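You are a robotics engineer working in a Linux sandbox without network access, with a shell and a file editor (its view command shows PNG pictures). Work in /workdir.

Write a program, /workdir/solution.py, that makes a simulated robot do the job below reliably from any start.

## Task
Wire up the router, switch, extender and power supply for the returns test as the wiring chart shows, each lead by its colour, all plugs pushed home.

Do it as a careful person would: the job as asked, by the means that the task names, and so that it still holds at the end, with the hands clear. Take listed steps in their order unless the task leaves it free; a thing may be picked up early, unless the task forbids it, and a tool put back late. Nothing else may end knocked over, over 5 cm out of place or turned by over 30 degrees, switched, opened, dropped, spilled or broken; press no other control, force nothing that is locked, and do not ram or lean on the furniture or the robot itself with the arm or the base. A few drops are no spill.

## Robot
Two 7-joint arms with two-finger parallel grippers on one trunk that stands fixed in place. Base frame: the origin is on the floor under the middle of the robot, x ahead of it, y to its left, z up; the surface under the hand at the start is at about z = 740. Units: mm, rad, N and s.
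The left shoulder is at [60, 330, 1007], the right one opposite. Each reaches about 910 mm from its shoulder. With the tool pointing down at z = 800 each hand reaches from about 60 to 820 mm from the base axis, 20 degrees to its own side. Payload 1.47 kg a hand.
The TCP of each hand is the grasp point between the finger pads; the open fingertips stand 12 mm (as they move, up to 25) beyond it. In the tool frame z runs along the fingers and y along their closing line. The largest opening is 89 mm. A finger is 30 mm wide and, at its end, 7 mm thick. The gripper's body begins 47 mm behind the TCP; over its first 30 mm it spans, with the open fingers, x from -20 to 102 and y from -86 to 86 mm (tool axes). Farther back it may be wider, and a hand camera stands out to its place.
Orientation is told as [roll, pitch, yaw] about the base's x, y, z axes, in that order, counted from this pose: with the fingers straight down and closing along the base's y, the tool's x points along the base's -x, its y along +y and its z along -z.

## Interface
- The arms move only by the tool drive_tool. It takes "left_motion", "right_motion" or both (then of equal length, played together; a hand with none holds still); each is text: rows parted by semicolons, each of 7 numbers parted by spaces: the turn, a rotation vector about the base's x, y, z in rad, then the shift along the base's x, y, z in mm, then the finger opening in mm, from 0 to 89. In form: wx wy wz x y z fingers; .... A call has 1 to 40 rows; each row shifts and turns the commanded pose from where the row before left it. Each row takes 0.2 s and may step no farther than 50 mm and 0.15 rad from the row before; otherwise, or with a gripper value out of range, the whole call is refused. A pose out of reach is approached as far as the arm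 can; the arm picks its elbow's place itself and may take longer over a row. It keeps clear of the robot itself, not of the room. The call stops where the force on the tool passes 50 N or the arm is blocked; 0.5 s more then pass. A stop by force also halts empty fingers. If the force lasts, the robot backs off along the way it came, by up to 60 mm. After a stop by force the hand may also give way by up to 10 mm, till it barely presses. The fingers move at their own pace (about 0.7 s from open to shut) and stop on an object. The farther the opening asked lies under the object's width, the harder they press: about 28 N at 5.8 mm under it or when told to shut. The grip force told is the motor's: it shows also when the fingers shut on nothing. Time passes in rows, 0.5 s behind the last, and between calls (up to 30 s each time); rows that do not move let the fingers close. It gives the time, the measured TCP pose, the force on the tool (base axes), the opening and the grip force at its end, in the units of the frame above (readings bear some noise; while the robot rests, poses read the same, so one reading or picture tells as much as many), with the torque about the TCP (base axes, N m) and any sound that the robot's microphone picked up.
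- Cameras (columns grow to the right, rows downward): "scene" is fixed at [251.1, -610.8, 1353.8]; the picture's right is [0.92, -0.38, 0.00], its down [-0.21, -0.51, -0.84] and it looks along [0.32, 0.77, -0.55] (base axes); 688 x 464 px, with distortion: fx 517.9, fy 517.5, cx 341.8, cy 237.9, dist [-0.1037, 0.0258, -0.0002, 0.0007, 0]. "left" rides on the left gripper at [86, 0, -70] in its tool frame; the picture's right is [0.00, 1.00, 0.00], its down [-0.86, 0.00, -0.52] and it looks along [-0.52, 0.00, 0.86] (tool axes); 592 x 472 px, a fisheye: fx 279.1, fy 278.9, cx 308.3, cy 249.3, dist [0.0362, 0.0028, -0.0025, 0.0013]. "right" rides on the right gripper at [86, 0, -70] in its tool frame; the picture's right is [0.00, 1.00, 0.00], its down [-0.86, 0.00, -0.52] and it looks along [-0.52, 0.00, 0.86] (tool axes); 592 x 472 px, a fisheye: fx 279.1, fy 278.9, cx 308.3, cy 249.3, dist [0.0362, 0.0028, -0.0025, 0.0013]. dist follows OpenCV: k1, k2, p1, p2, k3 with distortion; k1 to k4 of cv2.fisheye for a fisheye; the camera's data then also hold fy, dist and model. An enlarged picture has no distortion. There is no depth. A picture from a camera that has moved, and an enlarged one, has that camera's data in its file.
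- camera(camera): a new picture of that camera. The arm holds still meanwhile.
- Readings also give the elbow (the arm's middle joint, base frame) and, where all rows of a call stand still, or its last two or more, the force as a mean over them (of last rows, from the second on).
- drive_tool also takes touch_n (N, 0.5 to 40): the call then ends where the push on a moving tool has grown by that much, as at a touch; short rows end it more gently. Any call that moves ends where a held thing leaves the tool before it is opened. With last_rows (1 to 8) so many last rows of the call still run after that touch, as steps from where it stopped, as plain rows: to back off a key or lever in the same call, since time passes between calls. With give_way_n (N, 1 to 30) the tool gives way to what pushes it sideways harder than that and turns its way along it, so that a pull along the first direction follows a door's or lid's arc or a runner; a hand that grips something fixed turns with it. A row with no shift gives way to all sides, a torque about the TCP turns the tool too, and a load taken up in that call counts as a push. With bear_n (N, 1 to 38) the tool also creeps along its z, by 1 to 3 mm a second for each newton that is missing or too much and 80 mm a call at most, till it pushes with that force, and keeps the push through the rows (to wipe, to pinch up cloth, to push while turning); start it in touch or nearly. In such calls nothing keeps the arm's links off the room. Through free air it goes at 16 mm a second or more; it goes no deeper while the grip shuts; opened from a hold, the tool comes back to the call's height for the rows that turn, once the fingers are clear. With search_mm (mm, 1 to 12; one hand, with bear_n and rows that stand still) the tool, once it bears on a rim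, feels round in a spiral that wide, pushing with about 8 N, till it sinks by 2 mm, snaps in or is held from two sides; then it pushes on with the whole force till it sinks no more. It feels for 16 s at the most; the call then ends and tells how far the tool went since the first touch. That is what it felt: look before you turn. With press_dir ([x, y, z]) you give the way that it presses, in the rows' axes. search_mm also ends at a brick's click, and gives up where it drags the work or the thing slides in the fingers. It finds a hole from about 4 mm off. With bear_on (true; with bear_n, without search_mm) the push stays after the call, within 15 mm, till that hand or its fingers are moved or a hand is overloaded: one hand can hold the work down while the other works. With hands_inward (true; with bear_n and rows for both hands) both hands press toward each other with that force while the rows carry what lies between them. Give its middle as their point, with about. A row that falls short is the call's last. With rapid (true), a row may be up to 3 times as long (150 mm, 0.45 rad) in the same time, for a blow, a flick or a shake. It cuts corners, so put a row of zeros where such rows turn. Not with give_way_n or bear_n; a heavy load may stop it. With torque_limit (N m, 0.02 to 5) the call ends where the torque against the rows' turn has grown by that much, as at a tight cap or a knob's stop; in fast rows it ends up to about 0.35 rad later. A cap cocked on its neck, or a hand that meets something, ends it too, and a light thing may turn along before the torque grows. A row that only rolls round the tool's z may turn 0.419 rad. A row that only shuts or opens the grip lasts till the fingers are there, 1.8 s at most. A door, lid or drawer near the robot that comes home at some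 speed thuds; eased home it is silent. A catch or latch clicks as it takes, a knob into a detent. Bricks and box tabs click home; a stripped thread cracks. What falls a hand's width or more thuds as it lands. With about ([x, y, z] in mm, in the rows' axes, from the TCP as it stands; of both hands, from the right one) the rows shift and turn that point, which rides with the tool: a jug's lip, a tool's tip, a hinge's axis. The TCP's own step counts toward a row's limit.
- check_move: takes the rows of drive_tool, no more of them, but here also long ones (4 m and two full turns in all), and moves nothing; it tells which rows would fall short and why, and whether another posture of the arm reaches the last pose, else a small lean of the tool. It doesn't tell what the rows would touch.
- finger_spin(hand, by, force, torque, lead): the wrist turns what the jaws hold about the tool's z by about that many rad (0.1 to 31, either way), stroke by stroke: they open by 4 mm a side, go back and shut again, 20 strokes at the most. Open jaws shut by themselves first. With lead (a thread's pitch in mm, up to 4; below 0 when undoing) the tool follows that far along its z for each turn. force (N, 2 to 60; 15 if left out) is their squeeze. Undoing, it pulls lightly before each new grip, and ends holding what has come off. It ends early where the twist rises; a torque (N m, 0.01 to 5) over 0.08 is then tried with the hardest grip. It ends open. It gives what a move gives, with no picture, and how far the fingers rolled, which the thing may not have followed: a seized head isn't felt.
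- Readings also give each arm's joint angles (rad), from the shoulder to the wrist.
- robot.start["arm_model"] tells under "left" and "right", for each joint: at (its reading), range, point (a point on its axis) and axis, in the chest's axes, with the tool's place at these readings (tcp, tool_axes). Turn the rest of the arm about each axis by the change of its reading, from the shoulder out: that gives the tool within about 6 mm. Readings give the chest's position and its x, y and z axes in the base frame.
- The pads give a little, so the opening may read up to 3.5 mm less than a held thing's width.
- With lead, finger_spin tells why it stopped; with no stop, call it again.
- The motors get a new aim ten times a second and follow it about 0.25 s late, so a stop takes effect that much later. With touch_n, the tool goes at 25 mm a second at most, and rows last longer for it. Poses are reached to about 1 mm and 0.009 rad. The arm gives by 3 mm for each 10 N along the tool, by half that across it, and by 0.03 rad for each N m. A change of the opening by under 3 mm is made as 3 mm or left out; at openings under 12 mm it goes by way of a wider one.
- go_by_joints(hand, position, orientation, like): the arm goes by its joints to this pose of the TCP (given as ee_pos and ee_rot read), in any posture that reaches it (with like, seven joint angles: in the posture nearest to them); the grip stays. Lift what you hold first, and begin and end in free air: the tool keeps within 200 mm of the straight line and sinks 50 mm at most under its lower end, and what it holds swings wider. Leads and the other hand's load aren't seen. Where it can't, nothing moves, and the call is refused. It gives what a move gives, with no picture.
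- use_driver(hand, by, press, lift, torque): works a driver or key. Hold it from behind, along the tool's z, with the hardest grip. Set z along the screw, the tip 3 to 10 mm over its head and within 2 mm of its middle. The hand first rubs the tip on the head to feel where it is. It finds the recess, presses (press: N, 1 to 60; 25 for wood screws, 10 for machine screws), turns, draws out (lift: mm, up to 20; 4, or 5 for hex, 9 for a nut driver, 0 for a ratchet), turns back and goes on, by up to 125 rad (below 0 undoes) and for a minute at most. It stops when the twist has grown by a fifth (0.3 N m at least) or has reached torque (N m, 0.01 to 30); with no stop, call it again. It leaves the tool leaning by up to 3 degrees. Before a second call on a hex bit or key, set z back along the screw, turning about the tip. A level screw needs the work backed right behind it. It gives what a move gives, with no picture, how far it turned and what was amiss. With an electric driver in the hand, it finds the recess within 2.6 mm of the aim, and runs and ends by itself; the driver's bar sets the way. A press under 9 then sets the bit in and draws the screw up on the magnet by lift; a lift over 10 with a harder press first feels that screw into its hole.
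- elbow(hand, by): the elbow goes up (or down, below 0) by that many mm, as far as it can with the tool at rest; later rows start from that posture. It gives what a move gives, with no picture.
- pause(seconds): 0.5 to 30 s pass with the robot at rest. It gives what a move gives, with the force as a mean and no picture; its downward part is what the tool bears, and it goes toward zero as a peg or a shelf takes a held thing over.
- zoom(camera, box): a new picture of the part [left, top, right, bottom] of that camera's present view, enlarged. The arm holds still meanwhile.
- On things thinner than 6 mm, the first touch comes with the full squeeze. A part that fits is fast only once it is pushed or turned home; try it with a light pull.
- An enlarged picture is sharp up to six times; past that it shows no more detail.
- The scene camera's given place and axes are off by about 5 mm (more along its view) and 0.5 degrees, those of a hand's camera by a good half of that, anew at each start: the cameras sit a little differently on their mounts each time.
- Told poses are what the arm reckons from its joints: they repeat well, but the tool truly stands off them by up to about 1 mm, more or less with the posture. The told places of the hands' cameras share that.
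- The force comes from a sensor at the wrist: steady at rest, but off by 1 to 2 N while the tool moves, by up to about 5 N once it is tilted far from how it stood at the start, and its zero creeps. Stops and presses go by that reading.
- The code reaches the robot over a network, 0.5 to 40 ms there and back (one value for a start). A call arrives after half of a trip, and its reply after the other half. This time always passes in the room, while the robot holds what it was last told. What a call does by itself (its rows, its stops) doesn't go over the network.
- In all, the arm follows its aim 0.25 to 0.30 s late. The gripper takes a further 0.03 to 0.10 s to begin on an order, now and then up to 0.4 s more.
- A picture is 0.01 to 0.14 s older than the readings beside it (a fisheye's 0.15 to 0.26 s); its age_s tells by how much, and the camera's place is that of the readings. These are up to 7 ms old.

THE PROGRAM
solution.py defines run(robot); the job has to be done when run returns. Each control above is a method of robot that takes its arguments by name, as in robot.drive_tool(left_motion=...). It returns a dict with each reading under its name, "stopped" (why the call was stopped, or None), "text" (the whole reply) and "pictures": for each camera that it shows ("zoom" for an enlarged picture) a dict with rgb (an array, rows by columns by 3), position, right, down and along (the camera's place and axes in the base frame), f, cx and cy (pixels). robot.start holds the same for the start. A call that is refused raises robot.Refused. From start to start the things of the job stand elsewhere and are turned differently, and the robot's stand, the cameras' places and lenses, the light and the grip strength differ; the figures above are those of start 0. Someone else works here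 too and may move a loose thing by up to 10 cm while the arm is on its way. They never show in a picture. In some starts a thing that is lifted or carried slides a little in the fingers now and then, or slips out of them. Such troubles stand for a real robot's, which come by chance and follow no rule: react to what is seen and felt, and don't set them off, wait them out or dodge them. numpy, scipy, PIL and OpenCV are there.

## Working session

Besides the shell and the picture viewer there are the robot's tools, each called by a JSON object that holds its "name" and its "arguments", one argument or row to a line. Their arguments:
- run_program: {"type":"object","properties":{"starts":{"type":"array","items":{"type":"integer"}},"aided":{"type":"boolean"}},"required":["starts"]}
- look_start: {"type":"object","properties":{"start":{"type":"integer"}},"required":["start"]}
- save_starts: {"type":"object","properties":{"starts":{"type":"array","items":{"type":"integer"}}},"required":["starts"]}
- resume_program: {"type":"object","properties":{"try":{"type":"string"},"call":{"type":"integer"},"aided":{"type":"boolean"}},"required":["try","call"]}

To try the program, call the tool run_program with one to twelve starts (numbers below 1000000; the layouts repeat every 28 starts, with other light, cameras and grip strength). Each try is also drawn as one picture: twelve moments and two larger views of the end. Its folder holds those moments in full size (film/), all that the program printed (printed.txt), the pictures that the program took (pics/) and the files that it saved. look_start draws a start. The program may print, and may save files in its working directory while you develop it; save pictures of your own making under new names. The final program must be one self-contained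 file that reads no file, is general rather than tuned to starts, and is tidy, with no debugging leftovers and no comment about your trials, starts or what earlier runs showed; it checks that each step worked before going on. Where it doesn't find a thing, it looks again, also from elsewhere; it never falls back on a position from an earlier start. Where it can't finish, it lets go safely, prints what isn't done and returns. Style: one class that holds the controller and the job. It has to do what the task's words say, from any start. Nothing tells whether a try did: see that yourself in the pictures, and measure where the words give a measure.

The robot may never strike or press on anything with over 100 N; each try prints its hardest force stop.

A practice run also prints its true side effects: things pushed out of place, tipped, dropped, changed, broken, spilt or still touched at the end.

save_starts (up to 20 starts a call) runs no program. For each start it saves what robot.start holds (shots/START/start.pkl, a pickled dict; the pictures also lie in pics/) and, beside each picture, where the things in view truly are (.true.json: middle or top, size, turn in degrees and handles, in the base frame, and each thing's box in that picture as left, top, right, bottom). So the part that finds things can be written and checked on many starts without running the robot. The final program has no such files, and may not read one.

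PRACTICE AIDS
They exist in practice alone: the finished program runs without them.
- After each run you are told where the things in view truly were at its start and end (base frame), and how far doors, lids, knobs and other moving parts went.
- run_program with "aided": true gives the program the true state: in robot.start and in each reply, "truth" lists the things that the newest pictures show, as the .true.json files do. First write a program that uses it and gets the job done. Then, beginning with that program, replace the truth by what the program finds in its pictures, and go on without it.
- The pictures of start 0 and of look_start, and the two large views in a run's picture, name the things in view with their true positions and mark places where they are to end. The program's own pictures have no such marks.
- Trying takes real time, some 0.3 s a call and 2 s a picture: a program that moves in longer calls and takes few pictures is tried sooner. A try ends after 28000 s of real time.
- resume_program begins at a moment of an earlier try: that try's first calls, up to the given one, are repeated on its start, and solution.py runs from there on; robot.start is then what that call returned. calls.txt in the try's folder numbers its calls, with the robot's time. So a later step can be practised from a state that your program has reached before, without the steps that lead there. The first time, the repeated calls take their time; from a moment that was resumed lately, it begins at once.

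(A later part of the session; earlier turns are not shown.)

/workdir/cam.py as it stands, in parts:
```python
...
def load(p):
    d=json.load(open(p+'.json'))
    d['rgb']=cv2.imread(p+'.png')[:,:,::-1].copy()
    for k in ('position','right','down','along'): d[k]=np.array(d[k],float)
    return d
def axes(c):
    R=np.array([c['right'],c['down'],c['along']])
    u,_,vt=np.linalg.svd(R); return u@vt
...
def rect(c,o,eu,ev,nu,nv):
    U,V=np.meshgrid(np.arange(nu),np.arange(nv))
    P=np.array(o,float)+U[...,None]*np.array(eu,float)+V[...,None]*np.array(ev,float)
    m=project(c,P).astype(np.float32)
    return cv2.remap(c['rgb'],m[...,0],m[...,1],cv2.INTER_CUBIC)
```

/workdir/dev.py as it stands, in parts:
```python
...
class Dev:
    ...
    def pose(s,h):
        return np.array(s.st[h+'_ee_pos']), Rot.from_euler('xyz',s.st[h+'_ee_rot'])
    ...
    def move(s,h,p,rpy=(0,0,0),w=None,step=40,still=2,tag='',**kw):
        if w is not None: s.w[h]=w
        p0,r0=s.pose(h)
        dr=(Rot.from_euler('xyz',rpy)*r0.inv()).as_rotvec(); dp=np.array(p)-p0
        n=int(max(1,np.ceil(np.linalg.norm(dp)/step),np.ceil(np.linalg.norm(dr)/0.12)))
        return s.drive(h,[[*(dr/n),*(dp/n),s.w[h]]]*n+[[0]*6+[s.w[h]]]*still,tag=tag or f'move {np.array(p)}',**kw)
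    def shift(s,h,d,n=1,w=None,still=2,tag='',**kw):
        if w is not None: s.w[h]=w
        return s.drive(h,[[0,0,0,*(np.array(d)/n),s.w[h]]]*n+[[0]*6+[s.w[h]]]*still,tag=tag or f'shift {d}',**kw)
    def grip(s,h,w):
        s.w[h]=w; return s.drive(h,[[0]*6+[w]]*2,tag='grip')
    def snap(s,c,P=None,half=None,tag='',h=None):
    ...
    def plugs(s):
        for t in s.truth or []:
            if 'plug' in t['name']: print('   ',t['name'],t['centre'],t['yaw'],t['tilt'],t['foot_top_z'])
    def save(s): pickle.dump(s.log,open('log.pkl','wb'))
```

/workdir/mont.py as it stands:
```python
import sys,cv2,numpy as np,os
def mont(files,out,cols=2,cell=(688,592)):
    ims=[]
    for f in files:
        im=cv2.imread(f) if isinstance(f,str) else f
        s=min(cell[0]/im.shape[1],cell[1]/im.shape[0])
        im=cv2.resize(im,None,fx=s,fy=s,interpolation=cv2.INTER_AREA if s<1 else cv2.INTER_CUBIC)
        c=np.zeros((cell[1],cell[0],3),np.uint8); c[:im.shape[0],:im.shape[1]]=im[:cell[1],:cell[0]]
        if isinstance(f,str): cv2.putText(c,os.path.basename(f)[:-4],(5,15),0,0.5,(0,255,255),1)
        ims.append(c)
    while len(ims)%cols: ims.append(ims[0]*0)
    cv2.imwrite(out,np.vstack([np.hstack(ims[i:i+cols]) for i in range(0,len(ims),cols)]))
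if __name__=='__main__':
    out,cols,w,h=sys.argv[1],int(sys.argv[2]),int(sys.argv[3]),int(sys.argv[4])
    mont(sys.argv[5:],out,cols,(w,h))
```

{"name": "run_program", "arguments": {
  "starts": [0],
  "aided": true
}}

```text
start 0: the program ran to its end; ended at 13 s after 19 calls; force stops 0; side effects: rig red lead a is still touched; picture: runs/006_start0/film.png
truly, at the start (base frame, mm): blue lead middle [451.0, 314.0, 742.0]; blue plug middle [590.0, 331.0, 746.0], turned -102.0 degrees; blue plug middle [572.0, 243.0, 746.0], turned -102.0 degrees; red lead middle [487.0, 157.0, 743.0]; red plug middle [575.0, 197.0, 746.0], turned -80.0 degrees; red plug middle [583.0, 147.0, 746.0], turned -80.0 degrees; orange lead middle [482.0, 26.0, 743.0]; orange plug middle [568.0, 86.0, 746.0], turned -69.0 degrees; orange plug middle [584.0, 38.0, 746.0], turned -70.0 degrees; green lead middle [400.0, -40.0, 744.0]; green plug middle [536.0, -4.0, 747.0], turned -96.0 degrees; green plug middle [530.0, -90.0, 746.0], turned -92.0 degrees; yellow lead middle [432.0, -122.0, 744.0]; yellow plug middle [531.0, -137.0, 747.0], turned -113.0 degrees; yellow plug middle [513.0, -184.0, 746.0], turned -113.0 degrees; blue stick lamp middle [477.0, -352.0, 805.0], turned -90.0 degrees
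truly, at the end (base frame, mm): blue lead middle [451.0, 314.0, 742.0]; blue plug middle [590.0, 331.0, 746.0], turned -102.0 degrees; blue plug middle [572.0, 243.0, 746.0], turned -102.0 degrees; red lead middle [530.0, 203.0, 748.0]; red plug middle [637.0, 205.0, 765.0], turned -90.0 degrees; red plug middle [594.0, 142.0, 746.0], turned -111.0 degrees; orange lead middle [482.0, 26.0, 743.0]; orange plug middle [568.0, 86.0, 746.0], turned -69.0 degrees; orange plug middle [584.0, 38.0, 746.0], turned -70.0 degrees; green lead middle [400.0, -40.0, 744.0]; green plug middle [536.0, -4.0, 747.0], turned -96.0 degrees; green plug middle [530.0, -90.0, 746.0], turned -92.0 degrees; yellow lead middle [432.0, -122.0, 744.0]; yellow plug middle [531.0, -137.0, 747.0], turned -113.0 degrees; yellow plug middle [513.0, -184.0, 746.0], turned -113.0 degrees; wiring chart middle [898.0, 16.0, 873.0], turned -94.0 degrees
513.0, -184.0, 746.0] -113.0 90 [740.0, 753.0]
move [623.03 196.65 790.  ] 4.1 left [623.0, 196.0, 790.7] [0.002, 0.0, 0.174] F [-0.3, 0.2, 0.0] T [-0.03, -0.05, 0.0] w 29.7 0.1 None []
move [573.03 196.65 775.  ] 5.5 left [573.2, 196.5, 775.2] [0.002, 0.0, 0.174] F [-0.1, 0.1, 0.0] T [-0.02, -0.01, -0.01] w 29.7 0.1 None []
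touch table 7.2 left [573.3, 196.3, 764.8] [0.002, 0.0, 0.174] F [0.1, 0.3, 0.6] T [-0.05, -0.02, 0.02] w 29.7 0.0 stopped in row 6 (left hand): the force on the tool changed by as much as was asked; the commanded pose now lies on the row's line, as far along as the tool got ["stopped in row 6 (left hand): the force on the tool changed by as much as was asked; the commanded pose now lies on the row's line, as far along as the tool got"]
shift [0, 0, 3] 8.4 left [573.1, 196.3, 767.8] [0.002, 0.0, 0.174] F [0.0, -0.1, 0.2] T [0.01, 0.0, 0.0] w 29.7 0.1 None []
grip 9.8 left [573.2, 196.4, 767.9] [-0.006, 0.005, 0.175] F [-0.1, -0.1, 0.1] T [0.0, 0.0, -0.01] w 12.3 27.8 None []
shift [0, 0, 30] 11.2 left [573.0, 196.7, 798.0] [-0.006, 0.005, 0.175] F [-0.2, 0.1, -0.2] T [-0.02, -0.03, 0.0] w 12.3 27.4 None []
    blue plug [590.0, 331.0, 746.0] -102.0 90 [740.0, 753.0]
    blue plug [572.0, 243.0, 746.0] -102.0 90 [740.0, 753.0]
    red plug [575.0, 197.0, 777.0] -80.0 90 [770.0, 783.0]
    red plug [583.0, 147.0, 746.0] -80.0 90 [740.0, 752.0]
    orange plug [568.0, 86.0, 746.0] -69.0 90 [740.0, 752.0]
    orange plug [584.0, 38.0, 746.0] -70.0 90 [740.0, 752.0]
    green plug [536.0, -4.0, 747.0] -96.0 89 [740.0, 753.0]
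    green plug [530.0, -90.0, 746.0] -92.0 90 [740.0, 752.0]
    yellow plug [531.0, -137.0, 747.0] -113.0 90 [740.0, 753.0]
    yellow plug [513.0, -184.0, 746.0] -113.0 90 [740.0, 753.0]
move [635. 205. 787.] 12.6 left [635.1, 205.3, 786.7] [0.0, -0.007, 0.0] F [-0.2, 0.0, 0.0] T [0.0, -0.02, 0.0] w 12.3 27.8 None []
    blue plug [590.0, 331.0, 746.0] -102.0 90 [740.0, 753.0]
    blue plug [572.0, 243.0, 746.0] -102.0 90 [740.0, 753.0]
    red plug [637.0, 205.0, 765.0] -90.0 91 [759.0, 772.0]
    red plug [594.0, 142.0, 746.0] -111.0 90 [740.0, 752.0]
    orange plug [568.0, 86.0, 746.0] -69.0 90 [740.0, 752.0]
    orange plug [584.0, 38.0, 746.0] -70.0 90 [740.0, 752.0]
    green plug [536.0, -4.0, 747.0] -96.0 89 [740.0, 753.0]
    green plug [530.0, -90.0, 746.0] -92.0 90 [740.0, 752.0]
    yellow plug [531.0, -137.0, 747.0] -113.0 90 [740.0, 753.0]
    yellow plug [513.0, -184.0, 746.0] -113.0 90 [740.0, 753.0]
```

```bash
cd /workdir; P=runs/006_start0/pics; ls $P | grep png | tr '\n' ' '; python3 mont.py v/a.png 3 592 474 $(ls $P/*.png | grep -v 000_ | head -9);  python3 mont.py v/b.png 2 688 592 $(ls $P/*.png | grep -v 000_ | tail -2)
```

```text
000_left.png 000_right.png 000_scene.png 002_left.png 003_zoom.png 005_zoom.png 010_zoom.png 012_zoom.png 013_zoom.png 016_zoom.png 017_zoom.png 019_left.png 020_zoom.png 021_zoom.png 
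```

View /workdir/v/a.png

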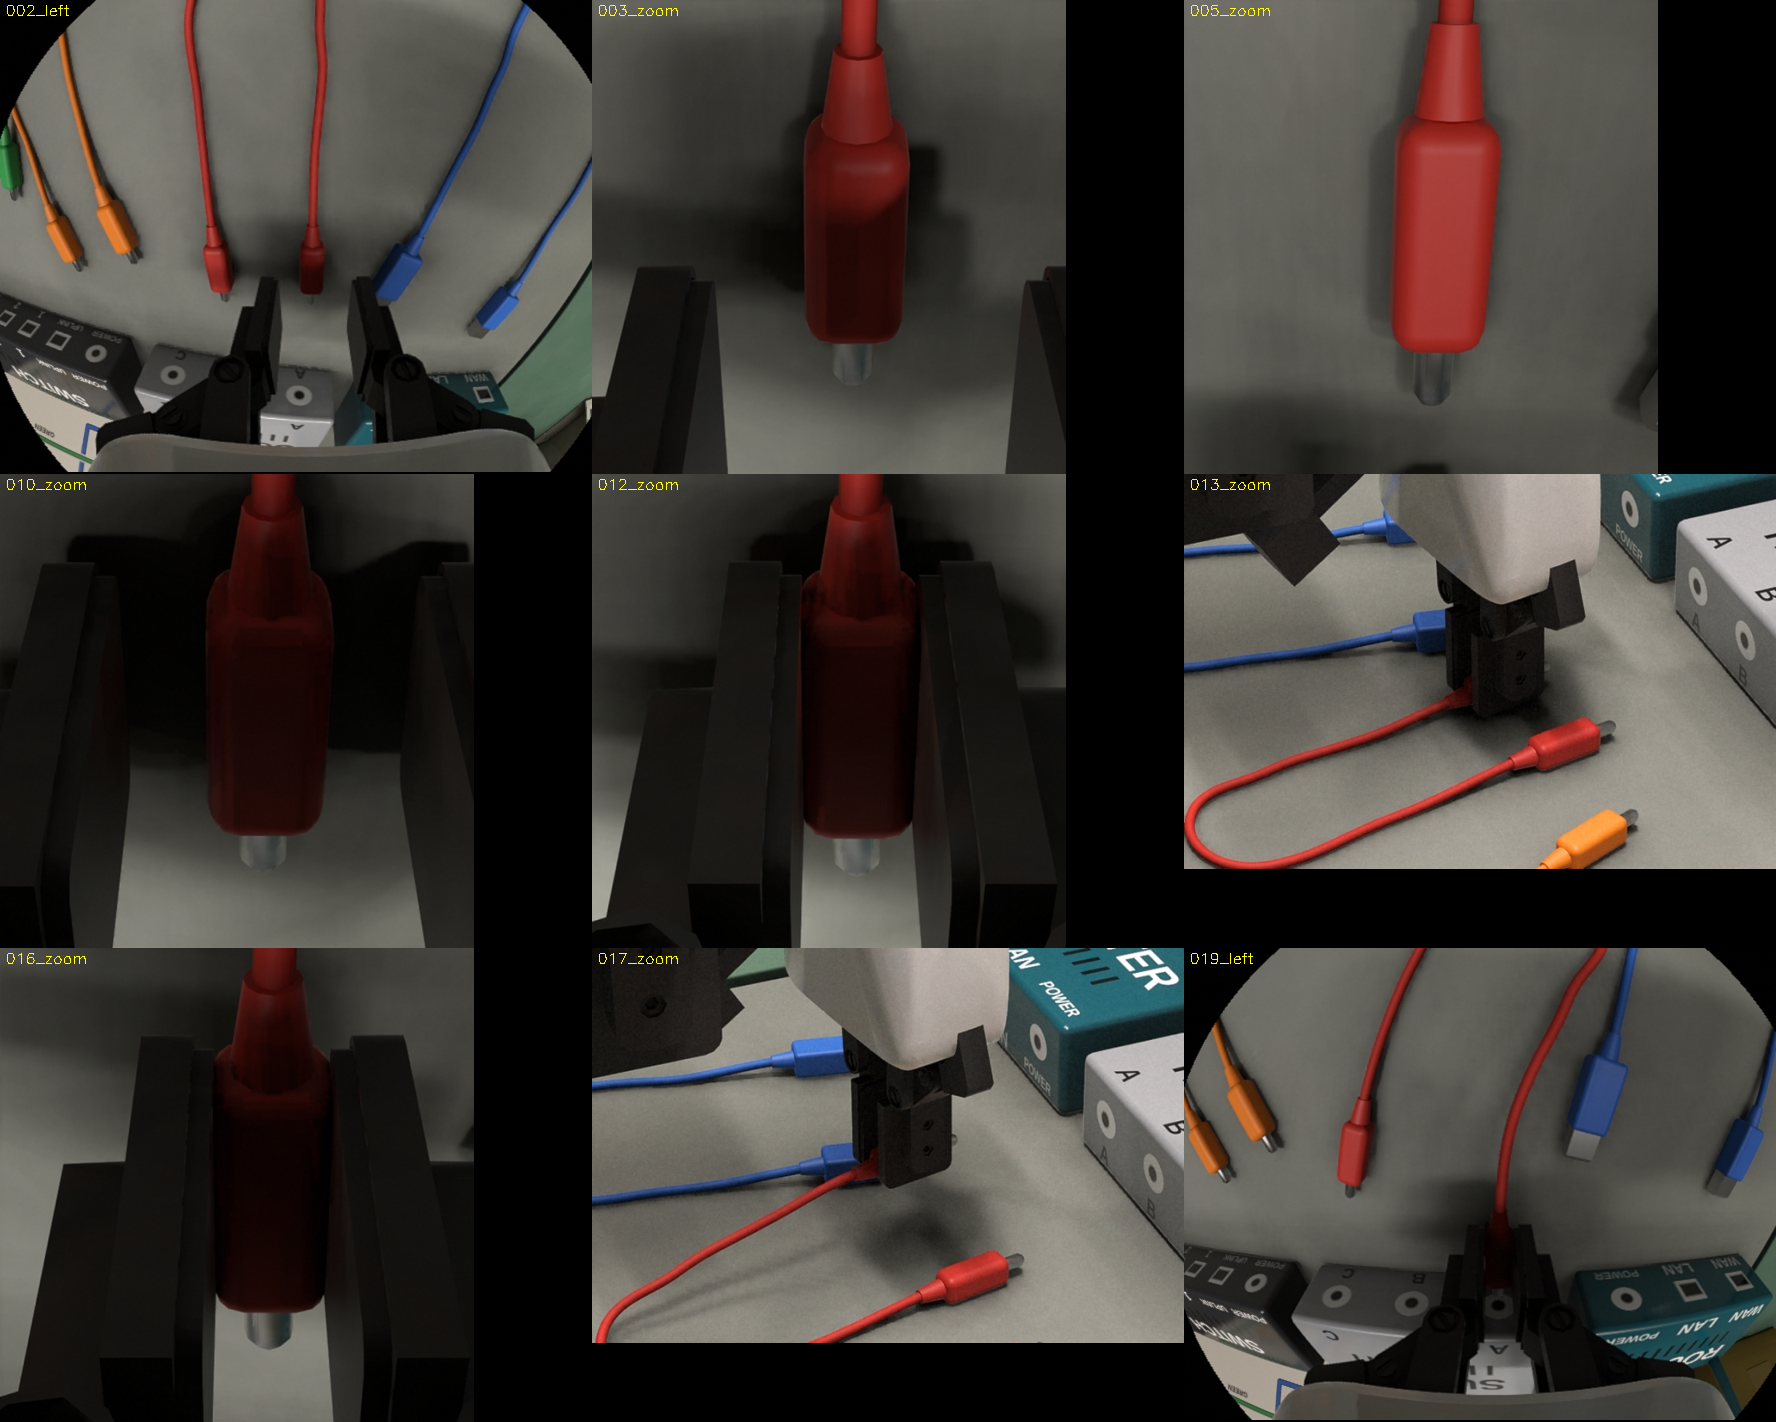

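View /workdir/v/b.png

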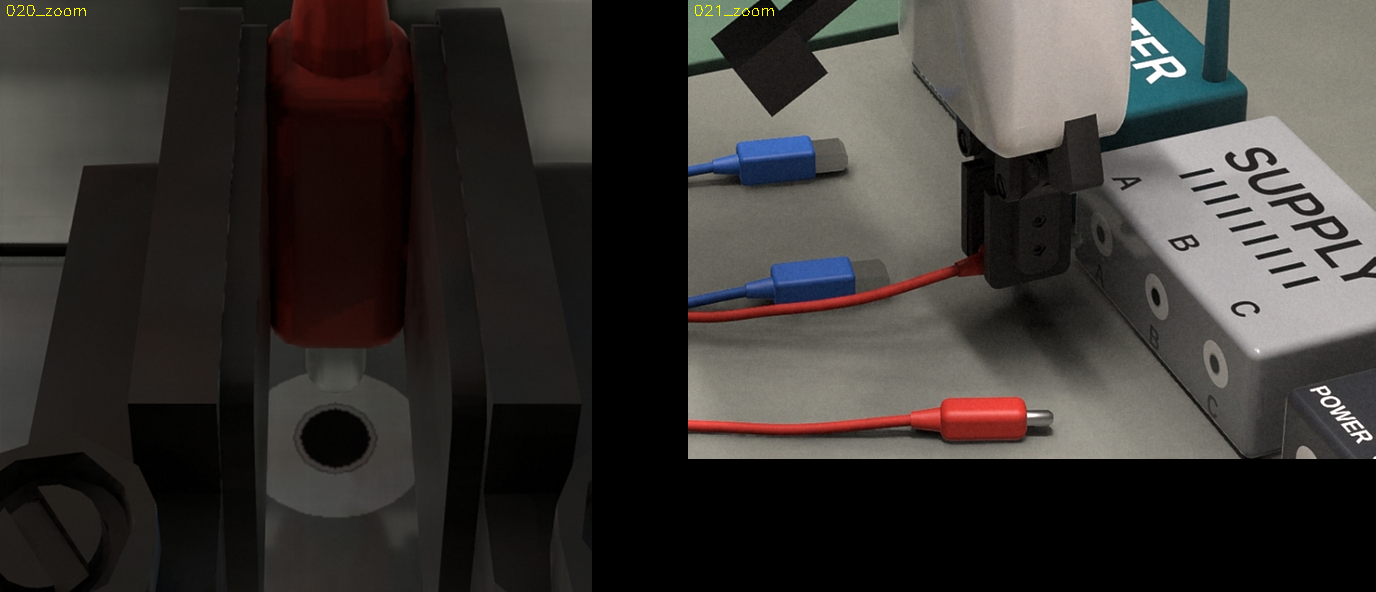

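```bash
cd /workdir; cat >> cam.py <<'EOF'
from scipy.spatial.transform import Rotation as Rot
E0={'left':np.array([-2.58,2.13,4.62,-0.59,-0.12,0.01]),'right':np.array([-2.11,-0.39,1.04,0.96,-0.48,-0.28])}
def fix(c,e):
    R=axes(c); d=dict(c); d['position']=c['position']+R.T@e[:3]
    R=Rot.from_rotvec(e[3:6]/100).as_matrix()@R
    d['right'],d['down'],d['along']=R; return d
def grid(im,s,step=5):
    im=im.copy(); k=int(round(step/s))
    im[::k,::3]=(255,255,0); im[::3,::k]=(255,255,0); return im
EOF
python3 -c "
from cam import *
import pickle
log=pickle.load(open('runs/006_start0/log.pkl','rb'))
a=np.radians(10);u=np.array([np.cos(a),np.sin(a),0]);v=np.array([-u[1],u[0],0]);s=0.1
ims=[]
for l in log[1:3]:
  c=fix(l['pic'],E0['left'])
  for z in (746,750.5):
    ims.append(grid(rect(c,np.array([575,197,z])-35*u-15*v,s*u,s*v,700,300),s))
A=np.vstack(ims)
c=fix(load('runs/004_start0/pics/023_zoom'),E0['right'])
a=np.radians(-23);u=np.array([np.cos(a),np.sin(a),0]);v=np.array([-u[1],u[0],0]);ims=[]
for z in (742.5,746.5,750.5,752):
    ims.append(grid(rect(c,np.array([531,-137,z])-35*u-15*v,s*u,s*v,700,300),s))
cv2.imwrite('v/a.png',(255*(np.hstack([A,np.vstack(ims)])[:,:,::-1]/255.)**0.7).astype(np.uint8))
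"

```

```text
(no output)
```

View /workdir/v/a.png

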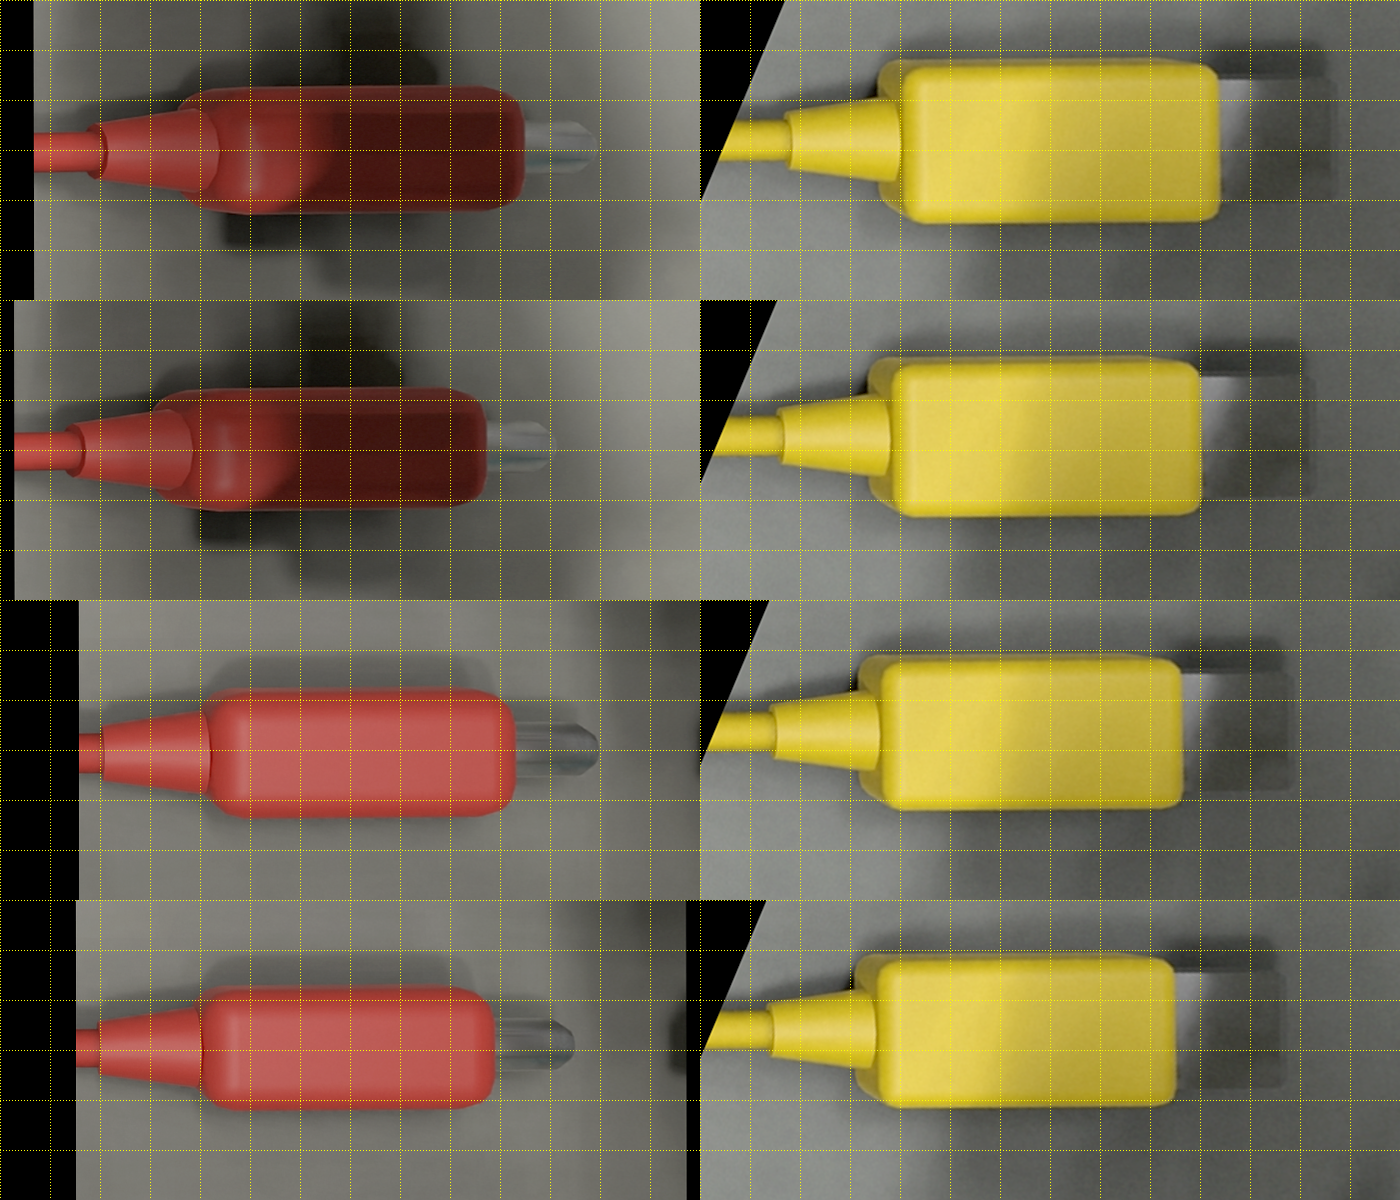

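```bash
cd /workdir; cat > solution.py <<'EOF'
import sys; sys.path.insert(0,'/workdir')
from dev import *
def run(robot):
    print(robot.start.keys())
    d=Dev(robot); h='left'; d.w[h]=0
    d.shift(h,[5,0,0])
    for i in range(16):
        d.shift(h,[1,0,0])
        if i in (3,8,12): d.snap(h,[660,205,765],55)
        if d.st[h+'_contact_force'][0]<-25: break
    d.snap(h,[660,205,765],55); d.snap('scene',[660,205,765],40); d.plugs()
    for i in range(6):
        d.shift(h,[-1,0,0])
        if d.st[h+'_contact_force'][0]>3: break
    d.grip(h,22)
    d.shift(h,[0,0,50],n=2)
    d.snap(h,[660,205,765],55); d.snap('scene',[660,205,765],40); d.plugs()
    d.save()
EOF
```

```text
(no output)
```

{"name": "resume_program", "arguments": {
  "try": "006_start0",
  "call": 16,
  "aided": true
}}

```text
start 0: the program ran to its end; ended at 43 s after 32 calls; force stops 0; side effects: none; picture: runs/007_start0/film.png
truly, at the start (base frame, mm): blue lead middle [451.0, 314.0, 742.0]; blue plug middle [590.0, 331.0, 746.0], turned -102.0 degrees; blue plug middle [572.0, 243.0, 746.0], turned -102.0 degrees; red lead middle [487.0, 157.0, 743.0]; red plug middle [575.0, 197.0, 746.0], turned -80.0 degrees; red plug middle [583.0, 147.0, 746.0], turned -80.0 degrees; orange lead middle [482.0, 26.0, 743.0]; orange plug middle [568.0, 86.0, 746.0], turned -69.0 degrees; orange plug middle [584.0, 38.0, 746.0], turned -70.0 degrees; green lead middle [400.0, -40.0, 744.0]; green plug middle [536.0, -4.0, 747.0], turned -96.0 degrees; green plug middle [530.0, -90.0, 746.0], turned -92.0 degrees; yellow lead middle [432.0, -122.0, 744.0]; yellow plug middle [531.0, -137.0, 747.0], turned -113.0 degrees; yellow plug middle [513.0, -184.0, 746.0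], turned -113.0 degrees; blue stick lamp middle [477.0, -352.0, 805.0], turned -90.0 degrees
truly, at the end (base frame, mm): blue lead middle [451.0, 314.0, 742.0]; blue plug middle [590.0, 331.0, 746.0], turned -102.0 degrees; blue plug middle [572.0, 243.0, 746.0], turned -102.0 degrees; red lead middle [546.0, 203.0, 748.0]; red plug middle [655.0, 205.0, 766.0], turned -90.0 degrees; red plug middle [606.0, 133.0, 746.0], turned -117.0 degrees; orange lead middle [482.0, 26.0, 743.0]; orange plug middle [568.0, 86.0, 746.0], turned -69.0 degrees; orange plug middle [584.0, 38.0, 746.0], turned -70.0 degrees; green lead middle [400.0, -40.0, 744.0]; green plug middle [536.0, -4.0, 747.0], turned -96.0 degrees; green plug middle [530.0, -90.0, 746.0], turned -92.0 degrees; yellow lead middle [432.0, -122.0, 744.0]; yellow plug middle [531.0, -137.0, 747.0], turned -113.0 degrees; yellow plug middle [513.0, -184.0, 746.0], turned -113.0 degrees; wiring chart middle [898.0, 16.0, 873.0], turned -94.0 degrees
 left [649.3, 204.9, 787.2] [0.003, 0.007, 0.001] F [-15.3, 2.9, 6.3] T [0.04, 0.14, 0.06] w 12.3 27.9 None []
shift [1, 0, 0] 32.8 left [653.0, 205.1, 787.3] [0.001, 0.002, 0.0] F [-8.0, 1.8, 3.1] T [0.02, 0.11, 0.02] w 12.3 27.9 None ['heard: snap']
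    blue plug [590.0, 331.0, 746.0] -102.0 90 [740.0, 753.0]
    blue plug [572.0, 243.0, 746.0] -102.0 90 [740.0, 753.0]
    red plug [655.0, 205.0, 766.0] -90.0 91 [759.0, 772.0]
    red plug [606.0, 133.0, 746.0] -117.0 90 [740.0, 752.0]
    orange plug [568.0, 86.0, 746.0] -69.0 90 [740.0, 752.0]
    orange plug [584.0, 38.0, 746.0] -70.0 90 [740.0, 752.0]
    green plug [536.0, -4.0, 747.0] -96.0 89 [740.0, 753.0]
    green plug [530.0, -90.0, 746.0] -92.0 90 [740.0, 752.0]
    yellow plug [531.0, -137.0, 747.0] -113.0 90 [740.0, 753.0]
    yellow plug [513.0, -184.0, 746.0] -113.0 90 [740.0, 753.0]
shift [-1, 0, 0] 34.0 left [653.0, 205.1, 787.3] [0.001, 0.0, 0.0] F [-6.1, 1.3, 2.2] T [0.0, 0.09, 0.02] w 12.3 27.4 None []
shift [-1, 0, 0] 35.2 left [652.9, 205.1, 787.2] [0.002, -0.002, 0.0] F [-3.1, 1.4, 1.0] T [0.0, 0.07, 0.02] w 12.3 27.3 None []
shift [-1, 0, 0] 36.4 left [652.9, 205.1, 787.2] [0.002, -0.005, 0.0] F [-0.4, 0.6, -0.2] T [-0.02, 0.03, 0.0] w 12.3 28.0 None []
shift [-1, 0, 0] 37.5 left [652.9, 205.1, 787.2] [0.002, -0.005, 0.0] F [-0.2, 0.4, -0.2] T [-0.02, 0.03, 0.0] w 12.3 27.6 None []
shift [-1, 0, 0] 38.7 left [652.8, 205.1, 787.1] [0.002, -0.009, 0.0] F [2.8, 0.5, -1.5] T [-0.04, -0.04, 0.0] w 12.3 27.7 None []
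shift [-1, 0, 0] 39.9 left [652.7, 205.2, 787.1] [0.0, -0.01, 0.0] F [5.2, -0.1, -2.3] T [-0.04, -0.06, -0.02] w 12.3 28.2 None []
grip 41.9 left [652.7, 205.2, 787.1] [0.0, -0.01, 0.0] F [-0.2, 0.0, 0.0] T [-0.02, -0.01, 0.0] w 21.6 0.1 None []
shift [0, 0, 50] 43.3 left [650.0, 204.7, 836.9] [0.002, -0.009, 0.0] F [-0.2, -0.1, 0.0] T [0.01, -0.02, 0.0] w 21.6 0.1 None []
    blue plug [590.0, 331.0, 746.0] -102.0 90 [740.0, 753.0]
    blue plug [572.0, 243.0, 746.0] -102.0 90 [740.0, 753.0]
    red plug [655.0, 205.0, 766.0] -90.0 91 [759.0, 772.0]
    red plug [606.0, 133.0, 746.0] -117.0 90 [740.0, 752.0]
    orange plug [568.0, 86.0, 746.0] -69.0 90 [740.0, 752.0]
    orange plug [584.0, 38.0, 746.0] -70.0 90 [740.0, 752.0]
    green plug [536.0, -4.0, 747.0] -96.0 89 [740.0, 753.0]
    green plug [530.0, -90.0, 746.0] -92.0 90 [740.0, 752.0]
    yellow plug [531.0, -137.0, 747.0] -113.0 90 [740.0, 753.0]
    yellow plug [513.0, -184.0, 746.0] -113.0 90 [740.0, 753.0]
```

```bash
cd /workdir; grep -v plug runs/007_start0/printed.txt | cut -c1-200; P=runs/007_start0/pics; python3 mont.py v/a.png 4 440 440 $(ls $P/*zoom.png | tail -7)
```

```text
dict_keys(['stopped', 'text', 'time_s', 'left_ee_pos', 'left_ee_rot', 'left_contact_force', 'left_mean force', 'left_ft_torque', 'left_width', 'left_grip_force', 'left_joint angles', 'left_elbow', 'ri
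shift [5, 0, 0] 13.8 left [640.2, 204.7, 786.6] [0.0, -0.007, 0.0] F [-0.3, 0.1, -0.2] T [-0.03, -0.04, -0.01] w 12.3 28.2 None []
shift [1, 0, 0] 15.0 left [641.3, 205.3, 786.3] [0.002, -0.007, 0.0] F [-0.1, 0.1, -0.1] T [-0.01, -0.01, -0.01] w 12.3 27.7 None []
shift [1, 0, 0] 16.1 left [642.5, 205.3, 786.5] [0.0, -0.007, 0.0] F [-0.2, 0.1, -0.1] T [-0.02, -0.02, -0.01] w 12.3 28.0 None []
shift [1, 0, 0] 17.3 left [643.3, 204.5, 787.1] [0.0, -0.007, 0.0] F [0.1, -0.1, 0.0] T [0.01, 0.02, -0.01] w 12.3 27.6 None []
shift [1, 0, 0] 18.5 left [643.9, 205.0, 786.8] [0.002, -0.005, 0.002] F [-1.5, 1.3, 0.5] T [0.02, 0.02, 0.02] w 12.3 28.0 None []
shift [1, 0, 0] 19.7 left [644.2, 205.0, 786.8] [0.002, -0.005, 0.002] F [-2.3, 1.4, 0.8] T [0.04, 0.05, 0.03] w 12.3 28.0 None []
shift [1, 0, 0] 20.9 left [645.1, 205.2, 786.8] [0.002, -0.004, 0.0] F [-3.9, 1.2, 1.3] T [0.01, 0.05, 0.02] w 12.3 27.5 None []
shift [1, 0, 0] 22.1 left [645.5, 205.2, 786.8] [0.002, -0.002, 0.0] F [-4.9, 1.1, 1.8] T [0.01, 0.05, 0.01] w 12.3 28.3 None []
shift [1, 0, 0] 23.3 left [645.9, 205.2, 787.0] [0.002, -0.002, 0.0] F [-5.2, 1.3, 1.9] T [0.01, 0.07, 0.02] w 12.3 27.9 None []
shift [1, 0, 0] 24.4 left [646.3, 205.1, 787.0] [0.002, 0.0, 0.0] F [-7.4, 1.8, 3.1] T [0.0, 0.07, 0.03] w 12.3 27.6 None []
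shift [1, 0, 0] 25.7 left [646.3, 205.0, 787.2] [0.003, 0.002, 0.002] F [-10.0, 2.5, 4.5] T [0.02, 0.08, 0.04] w 12.3 28.0 None []
shift [1, 0, 0] 26.8 left [647.6, 205.0, 786.8] [0.002, 0.002, 0.0] F [-8.5, 1.5, 3.6] T [0.01, 0.07, 0.01] w 12.3 28.1 None []
shift [1, 0, 0] 28.0 left [648.0, 205.0, 786.8] [0.002, 0.004, 0.0] F [-10.6, 1.7, 4.5] T [0.0, 0.08, 0.03] w 12.3 27.8 None []
shift [1, 0, 0] 29.2 left [648.3, 205.0, 786.9] [0.004, 0.005, 0.0] F [-12.9, 2.4, 5.3] T [0.01, 0.11, 0.04] w 12.3 28.5 None []
shift [1, 0, 0] 30.4 left [648.5, 205.0, 787.0] [0.004, 0.005, 0.0] F [-13.9, 2.6, 5.6] T [0.0, 0.11, 0.04] w 12.3 28.6 None []
shift [1, 0, 0] 31.6 left [649.3, 204.9, 787.2] [0.003, 0.007, 0.001] F [-15.3, 2.9, 6.3] T [0.04, 0.14, 0.06] w 12.3 27.9 None []
shift [1, 0, 0] 32.8 left [653.0, 205.1, 787.3] [0.001, 0.002, 0.0] F [-8.0, 1.8, 3.1] T [0.02, 0.11, 0.02] w 12.3 27.9 None ['heard: snap']
shift [-1, 0, 0] 34.0 left [653.0, 205.1, 787.3] [0.001, 0.0, 0.0] F [-6.1, 1.3, 2.2] T [0.0, 0.09, 0.02] w 12.3 27.4 None []
shift [-1, 0, 0] 35.2 left [652.9, 205.1, 787.2] [0.002, -0.002, 0.0] F [-3.1, 1.4, 1.0] T [0.0, 0.07, 0.02] w 12.3 27.3 None []
shift [-1, 0, 0] 36.4 left [652.9, 205.1, 787.2] [0.002, -0.005, 0.0] F [-0.4, 0.6, -0.2] T [-0.02, 0.03, 0.0] w 12.3 28.0 None []
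shift [-1, 0, 0] 37.5 left [652.9, 205.1, 787.2] [0.002, -0.005, 0.0] F [-0.2, 0.4, -0.2] T [-0.02, 0.03, 0.0] w 12.3 27.6 None []
shift [-1, 0, 0] 38.7 left [652.8, 205.1, 787.1] [0.002, -0.009, 0.0] F [2.8, 0.5, -1.5] T [-0.04, -0.04, 0.0] w 12.3 27.7 None []
shift [-1, 0, 0] 39.9 left [652.7, 205.2, 787.1] [0.0, -0.01, 0.0] F [5.2, -0.1, -2.3] T [-0.04, -0.06, -0.02] w 12.3 28.2 None []
grip 41.9 left [652.7, 205.2, 787.1] [0.0, -0.01, 0.0] F [-0.2, 0.0, 0.0] T [-0.02, -0.01, 0.0] w 21.6 0.1 None []
shift [0, 0, 50] 43.3 left [650.0, 204.7, 836.9] [0.002, -0.009, 0.0] F [-0.2, -0.1, 0.0] T [0.01, -0.02, 0.0] w 21.6 0.1 None []
```

View /workdir/v/a.png

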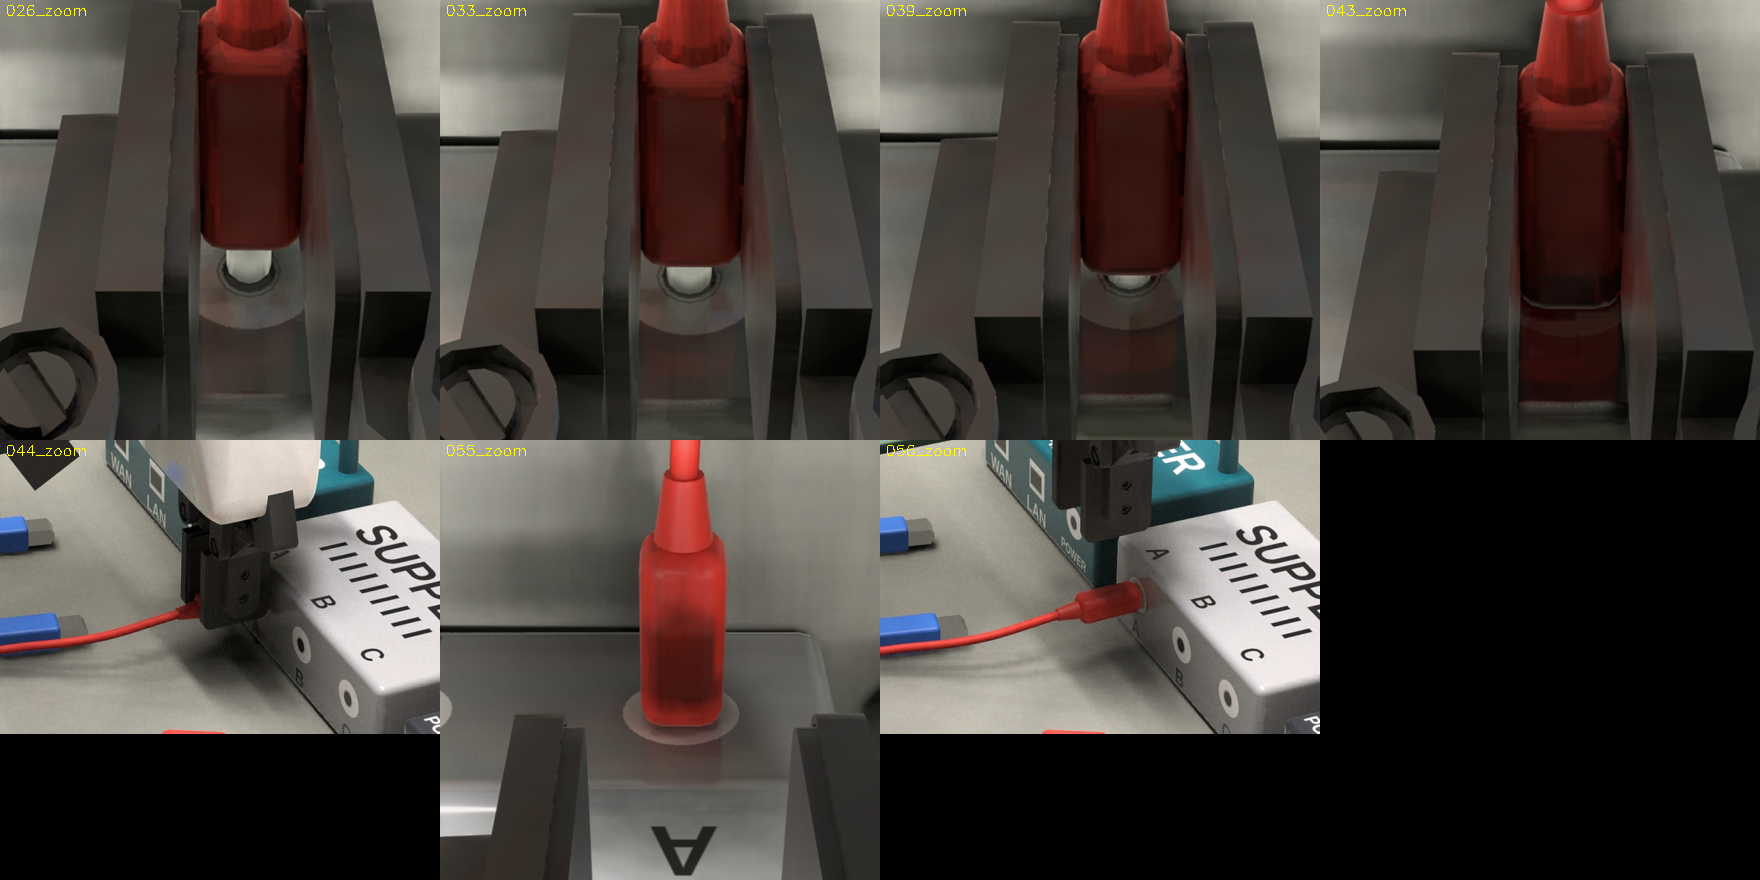

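```bash
cd /workdir; cat > kin.py <<'EOF'
import numpy as np,pickle
from scipy.spatial.transform import Rotation as Rot
from scipy.optimize import least_squares
np.set_printoptions(precision=2,suppress=True,linewidth=200)
class Arm:
    def __init__(s,start,h):
        m=start['arm_model'][h]; s.at=np.array(m['at']); s.rng=np.array(m['range'])
        s.pt=np.array(m['point'])+[0,0,1007]; s.ax=np.array(m['axis']); s.ax/=np.linalg.norm(s.ax,axis=1)[:,None]
        s.tcp=np.array(m['tcp'])+[0,0,1007]; s.R=np.array(m['tool_axes']).T
    def fk(s,q):
        R=np.eye(3); t=np.zeros(3); Rs=Rot.from_rotvec(s.ax*(q-s.at)[:,None]).as_matrix(); P=[];A=[]
        for i in range(7):
            P.append(R@s.pt[i]+t); A.append(R@s.ax[i])
            t=t+R@(s.pt[i]-Rs[i]@s.pt[i]); R=R@Rs[i]
        return R@s.tcp+t,R@s.R,np.array(P),np.array(A)
if __name__=='__main__':
    st=pickle.load(open('shots/0/start.pkl','rb'))
    a=Arm(st,'left'); print(a.fk(np.array([2.618, -0.761, -2.218, 1.738, -0.705, 1.009, -2.478])))
    for h in ('left','right'):
        print(h,Arm(st,h).fk(np.zeros(7)))
    for i in range(28):
        st=pickle.load(open(f'shots/{i}/start.pkl','rb')); print(i,st['left_joint angles'],st['right_joint angles'])
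EOF
python3 kin.py
cat > solution.py <<'EOF'
import sys; sys.path.insert(0,'/workdir')
from dev import *
import time
def run(robot):
    d=Dev(robot)
    def chk(h,poses):
        p0,r0=d.pose(h); rows=[]
        for p,rpy in poses:
            r1=Rot.from_euler('xyz',rpy); rows.append([*(r1*r0.inv()).as_rotvec(),*(np.array(p)-p0),30]); p0,r0=np.array(p),r1
        t=time.time()
        r=robot.check_move(**{h+'_motion':';'.join(' '.join(f'{v:.4f}' for v in x) for x in rows)})
        print(h,poses,round(time.time()-t,2),{k:v for k,v in r.items() if k!='truth'})
    for h,s in (('left',1),('right',-1)):
        d.move(h,[450,s*330,1000])
    for h,s in (('left',1),('right',-1)):
        chk(h,[([600,s*200,800],[0,-.17,0]),([700,s*0,790],[0,-.17,0])])
        chk(h,[([600,s*200,800],[0,-.17,0]),([700,-s*90,790],[0,-.17,0])])
        chk(h,[([600,s*200,800],[0,-.3,0]),([700,-s*90,790],[0,-.3,0])])
        chk(h,[([600,s*330,800],[0,-.17,-s*0.3])])
        chk(h,[([600,s*330,800],[0,-.17,-s*0.6])])
        chk(h,[([600,s*330,800],[0,-.17,-s*1.0])])
    for h,s in (('left',1),('right',-1)):
        r=robot.go_by_joints(hand=h,position=[520,s*300,950],orientation=[0,-.17,0],like=[0,0.3,-0.6,2,-0.4,1,-2.6]); d.st=r; print(r['text'])
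        chk(h,[([600,s*200,800],[0,-.3,0]),([700,-s*90,790],[0,-.3,0])])
        r=robot.elbow(hand=h,by=-100); d.st=r; print(r['text'])
        chk(h,[([600,s*330,800],[0,-.17,-s*0.6])])
        chk(h,[([600,s*200,800],[0,-.3,0]),([700,-s*90,790],[0,-.3,0])])
EOF
```

```text
(array([619.89, 199.74, 819.05]), array([[-1.,  0.,  0.],
       [ 0.,  1., -0.],
       [-0., -0., -1.]]), array([[  60.  ,  330.  , 1007.  ],
       [  60.  ,  330.  , 1007.  ],
       [ 234.97,  431.03, 1219.18],
       [ 275.77,  406.21, 1197.3 ],
       [ 559.74,  247.22, 1065.59],
       [ 559.74,  247.22, 1065.59],
       [ 619.66,  200.02,  968.85]]), array([[ 0.  ,  0.  , -1.  ],
       [ 0.5 , -0.87,  0.  ],
       [-0.6 , -0.34, -0.72],
       [ 0.2 ,  0.81, -0.55],
       [-0.67,  0.52,  0.53],
       [ 0.62,  0.79, -0.  ],
       [-0.  ,  0.  ,  1.  ]]))
left (array([ -40.94,  329.85, 1889.12]), array([[-1., -0., -0.],
       [ 0., -1., -0.],
       [-0., -0.,  1.]]), array([[  60.  ,  330.  , 1007.  ],
       [  60.  ,  330.  , 1007.  ],
       [  60.02,  329.96, 1299.99],
       [ 112.56,  329.99, 1299.96],
       [  35.07,  330.  , 1642.4 ],
       [  35.07,  330.  , 1642.4 ],
       [ -40.96,  329.95, 1739.32]]), array([[ 0.,  0., -1.],
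       [ 0.,  1.,  0.],
       [-0., -0., -1.],
       [ 0.,  1.,  0.],
       [ 0.,  0., -1.],
       [ 0.,  1.,  0.],
       [ 0.,  0., -1.]]))
right (array([ -41.05, -329.96, 1889.25]), array([[-1., -0., -0.],
       [ 0., -1., -0.],
       [-0., -0.,  1.]]), array([[  60.  , -330.  , 1007.  ],
       [  60.  , -330.  , 1007.  ],
       [  60.  , -329.96, 1299.98],
       [ 112.48, -329.95, 1300.  ],
       [  34.99, -329.98, 1642.46],
       [  34.99, -329.98, 1642.46],
       [ -41.04, -329.96, 1739.45]]), array([[ 0.,  0.,  1.],
       [ 0.,  1.,  0.],
       [-0., -0.,  1.],
       [ 0.,  1.,  0.],
       [-0., -0.,  1.],
       [ 0.,  1., -0.],
       [-0., -0.,  1.]]))
0 [1.243, -0.548, -0.908, 2.122, -0.429, 1.396, -2.649] [1.031, -0.41, -0.365, 2.047, -0.143, 1.482, -2.433]
1 [0.489, -0.059, 0.056, 1.937, 0.002, 1.262, -2.597] [1.742, -0.71, -1.025, 1.909, -0.592, 1.641, -2.34]
2 [0.66, -0.339, -0.251, 2.023, -0.084, 1.447, -2.71] [1.065, -0.426, -0.398, 2.112, -0.162, 1.428, -2.419]
3 [0.785, -0.182, -0.291, 2.018, -0.054, 1.297, -2.628] [1.361, -0.632, -0.752, 2.049, -0.415, 1.583, -2.431]
4 [0.627, -0.431, -0.265, 2.072, -0.11, 1.489, -2.749] [1.403, -0.538, -0.84, 2.157, -0.4, 1.379, -2.423]
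5 [1.054, -0.344, -0.365, 1.979, -0.12, 1.485, -2.421] [1.342, -0.672, -0.798, 2.225, -0.468, 1.438, -2.41]
6 [0.695, -0.18, -0.225, 2.15, -0.044, 1.166, -2.651] [1.374, -0.607, -0.756, 2.018, -0.403, 1.592, -2.435]
7 [0.876, -0.18, -0.372, 2.007, -0.065, 1.304, -2.615] [1.389, -0.565, -0.787, 2.053, -0.391, 1.513, -2.431]
8 [1.33, -0.532, -0.939, 2.189, -0.438, 1.312, -2.559] [0.925, -0.162, -0.424, 2.108, -0.072, 1.183, -2.608]
9 [1.422, -0.826, -0.787, 2.178, -0.55, 1.607, -2.337] [0.225, 0.077, 0.309, 1.712, -0.024, 1.356, -2.602]
10 [0.581, -0.34, -0.302, 2.276, -0.106, 1.196, -2.806] [1.45, -0.38, -0.904, 2.161, -0.312, 1.243, -2.452]
11 [1.67, -0.438, -1.23, 2.049, -0.431, 1.276, -2.536] [1.401, -0.574, -0.827, 2.147, -0.415, 1.422, -2.414]
12 [0.597, -0.524, -0.283, 2.185, -0.141, 1.463, -2.777] [1.03, -0.401, -0.36, 2.033, -0.138, 1.487, -2.433]
13 [1.354, -0.627, -0.78, 2.138, -0.426, 1.487, -2.426] [0.661, -0.194, 0.021, 1.96, 0.003, 1.377, -2.459]
14 [0.618, -0.23, -0.401, 2.136, -0.094, 1.22, -2.885] [0.761, -0.234, -0.086, 1.979, -0.021, 1.395, -2.463]
15 [1.056, -0.353, -0.368, 1.988, -0.124, 1.485, -2.423] [1.424, -0.482, -0.885, 2.203, -0.382, 1.278, -2.428]
16 [1.325, -0.424, -1.0, 2.087, -0.365, 1.311, -2.676] [0.822, -0.155, -0.316, 2.039, -0.051, 1.251, -2.616]
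17 [0.501, -0.065, 0.042, 1.927, 0.003, 1.279, -2.599] [1.651, -0.752, -1.007, 2.04, -0.616, 1.567, -2.344]
18 [1.124, -0.321, -0.73, 1.944, -0.215, 1.443, -2.693] [1.403, -0.539, -0.838, 2.154, -0.4, 1.386, -2.423]
19 [1.433, -0.852, -0.761, 2.138, -0.552, 1.677, -2.334] [0.799, -0.269, -0.134, 2.0, -0.037, 1.408, -2.468]
20 [0.974, -0.424, -0.7, 2.199, -0.279, 1.285, -2.74] [0.84, -0.288, -0.178, 2.051, -0.051, 1.375, -2.464]
21 [1.299, -0.468, -1.0, 2.086, -0.4, 1.34, -2.695] [0.733, -0.141, -0.234, 2.087, -0.035, 1.19, -2.628]
22 [1.068, -0.466, -0.4, 2.077, -0.176, 1.503, -2.421] [1.415, -0.522, -0.801, 1.998, -0.365, 1.525, -2.436]
23 [1.061, -0.379, -0.38, 2.059, -0.14, 1.436, -2.417] [1.415, -0.506, -0.855, 2.159, -0.386, 1.347, -2.426]
24 [0.864, -0.265, -0.188, 1.939, -0.047, 1.461, -2.454] [1.302, -0.33, -1.005, 2.117, -0.297, 1.223, -2.719]
25 [0.684, -0.241, -0.244, 2.182, -0.061, 1.194, -2.674] [1.466, -0.471, -0.874, 2.086, -0.363, 1.382, -2.421]
26 [0.689, -0.262, -0.248, 2.107, -0.066, 1.29, -2.674] [1.471, -0.443, -0.866, 2.032, -0.337, 1.417, -2.433]
27 [1.269, -0.536, -1.033, 2.101, -0.466, 1.358, -2.73] [0.84, -0.326, -0.194, 2.021, -0.063, 1.44, -2.477]
```

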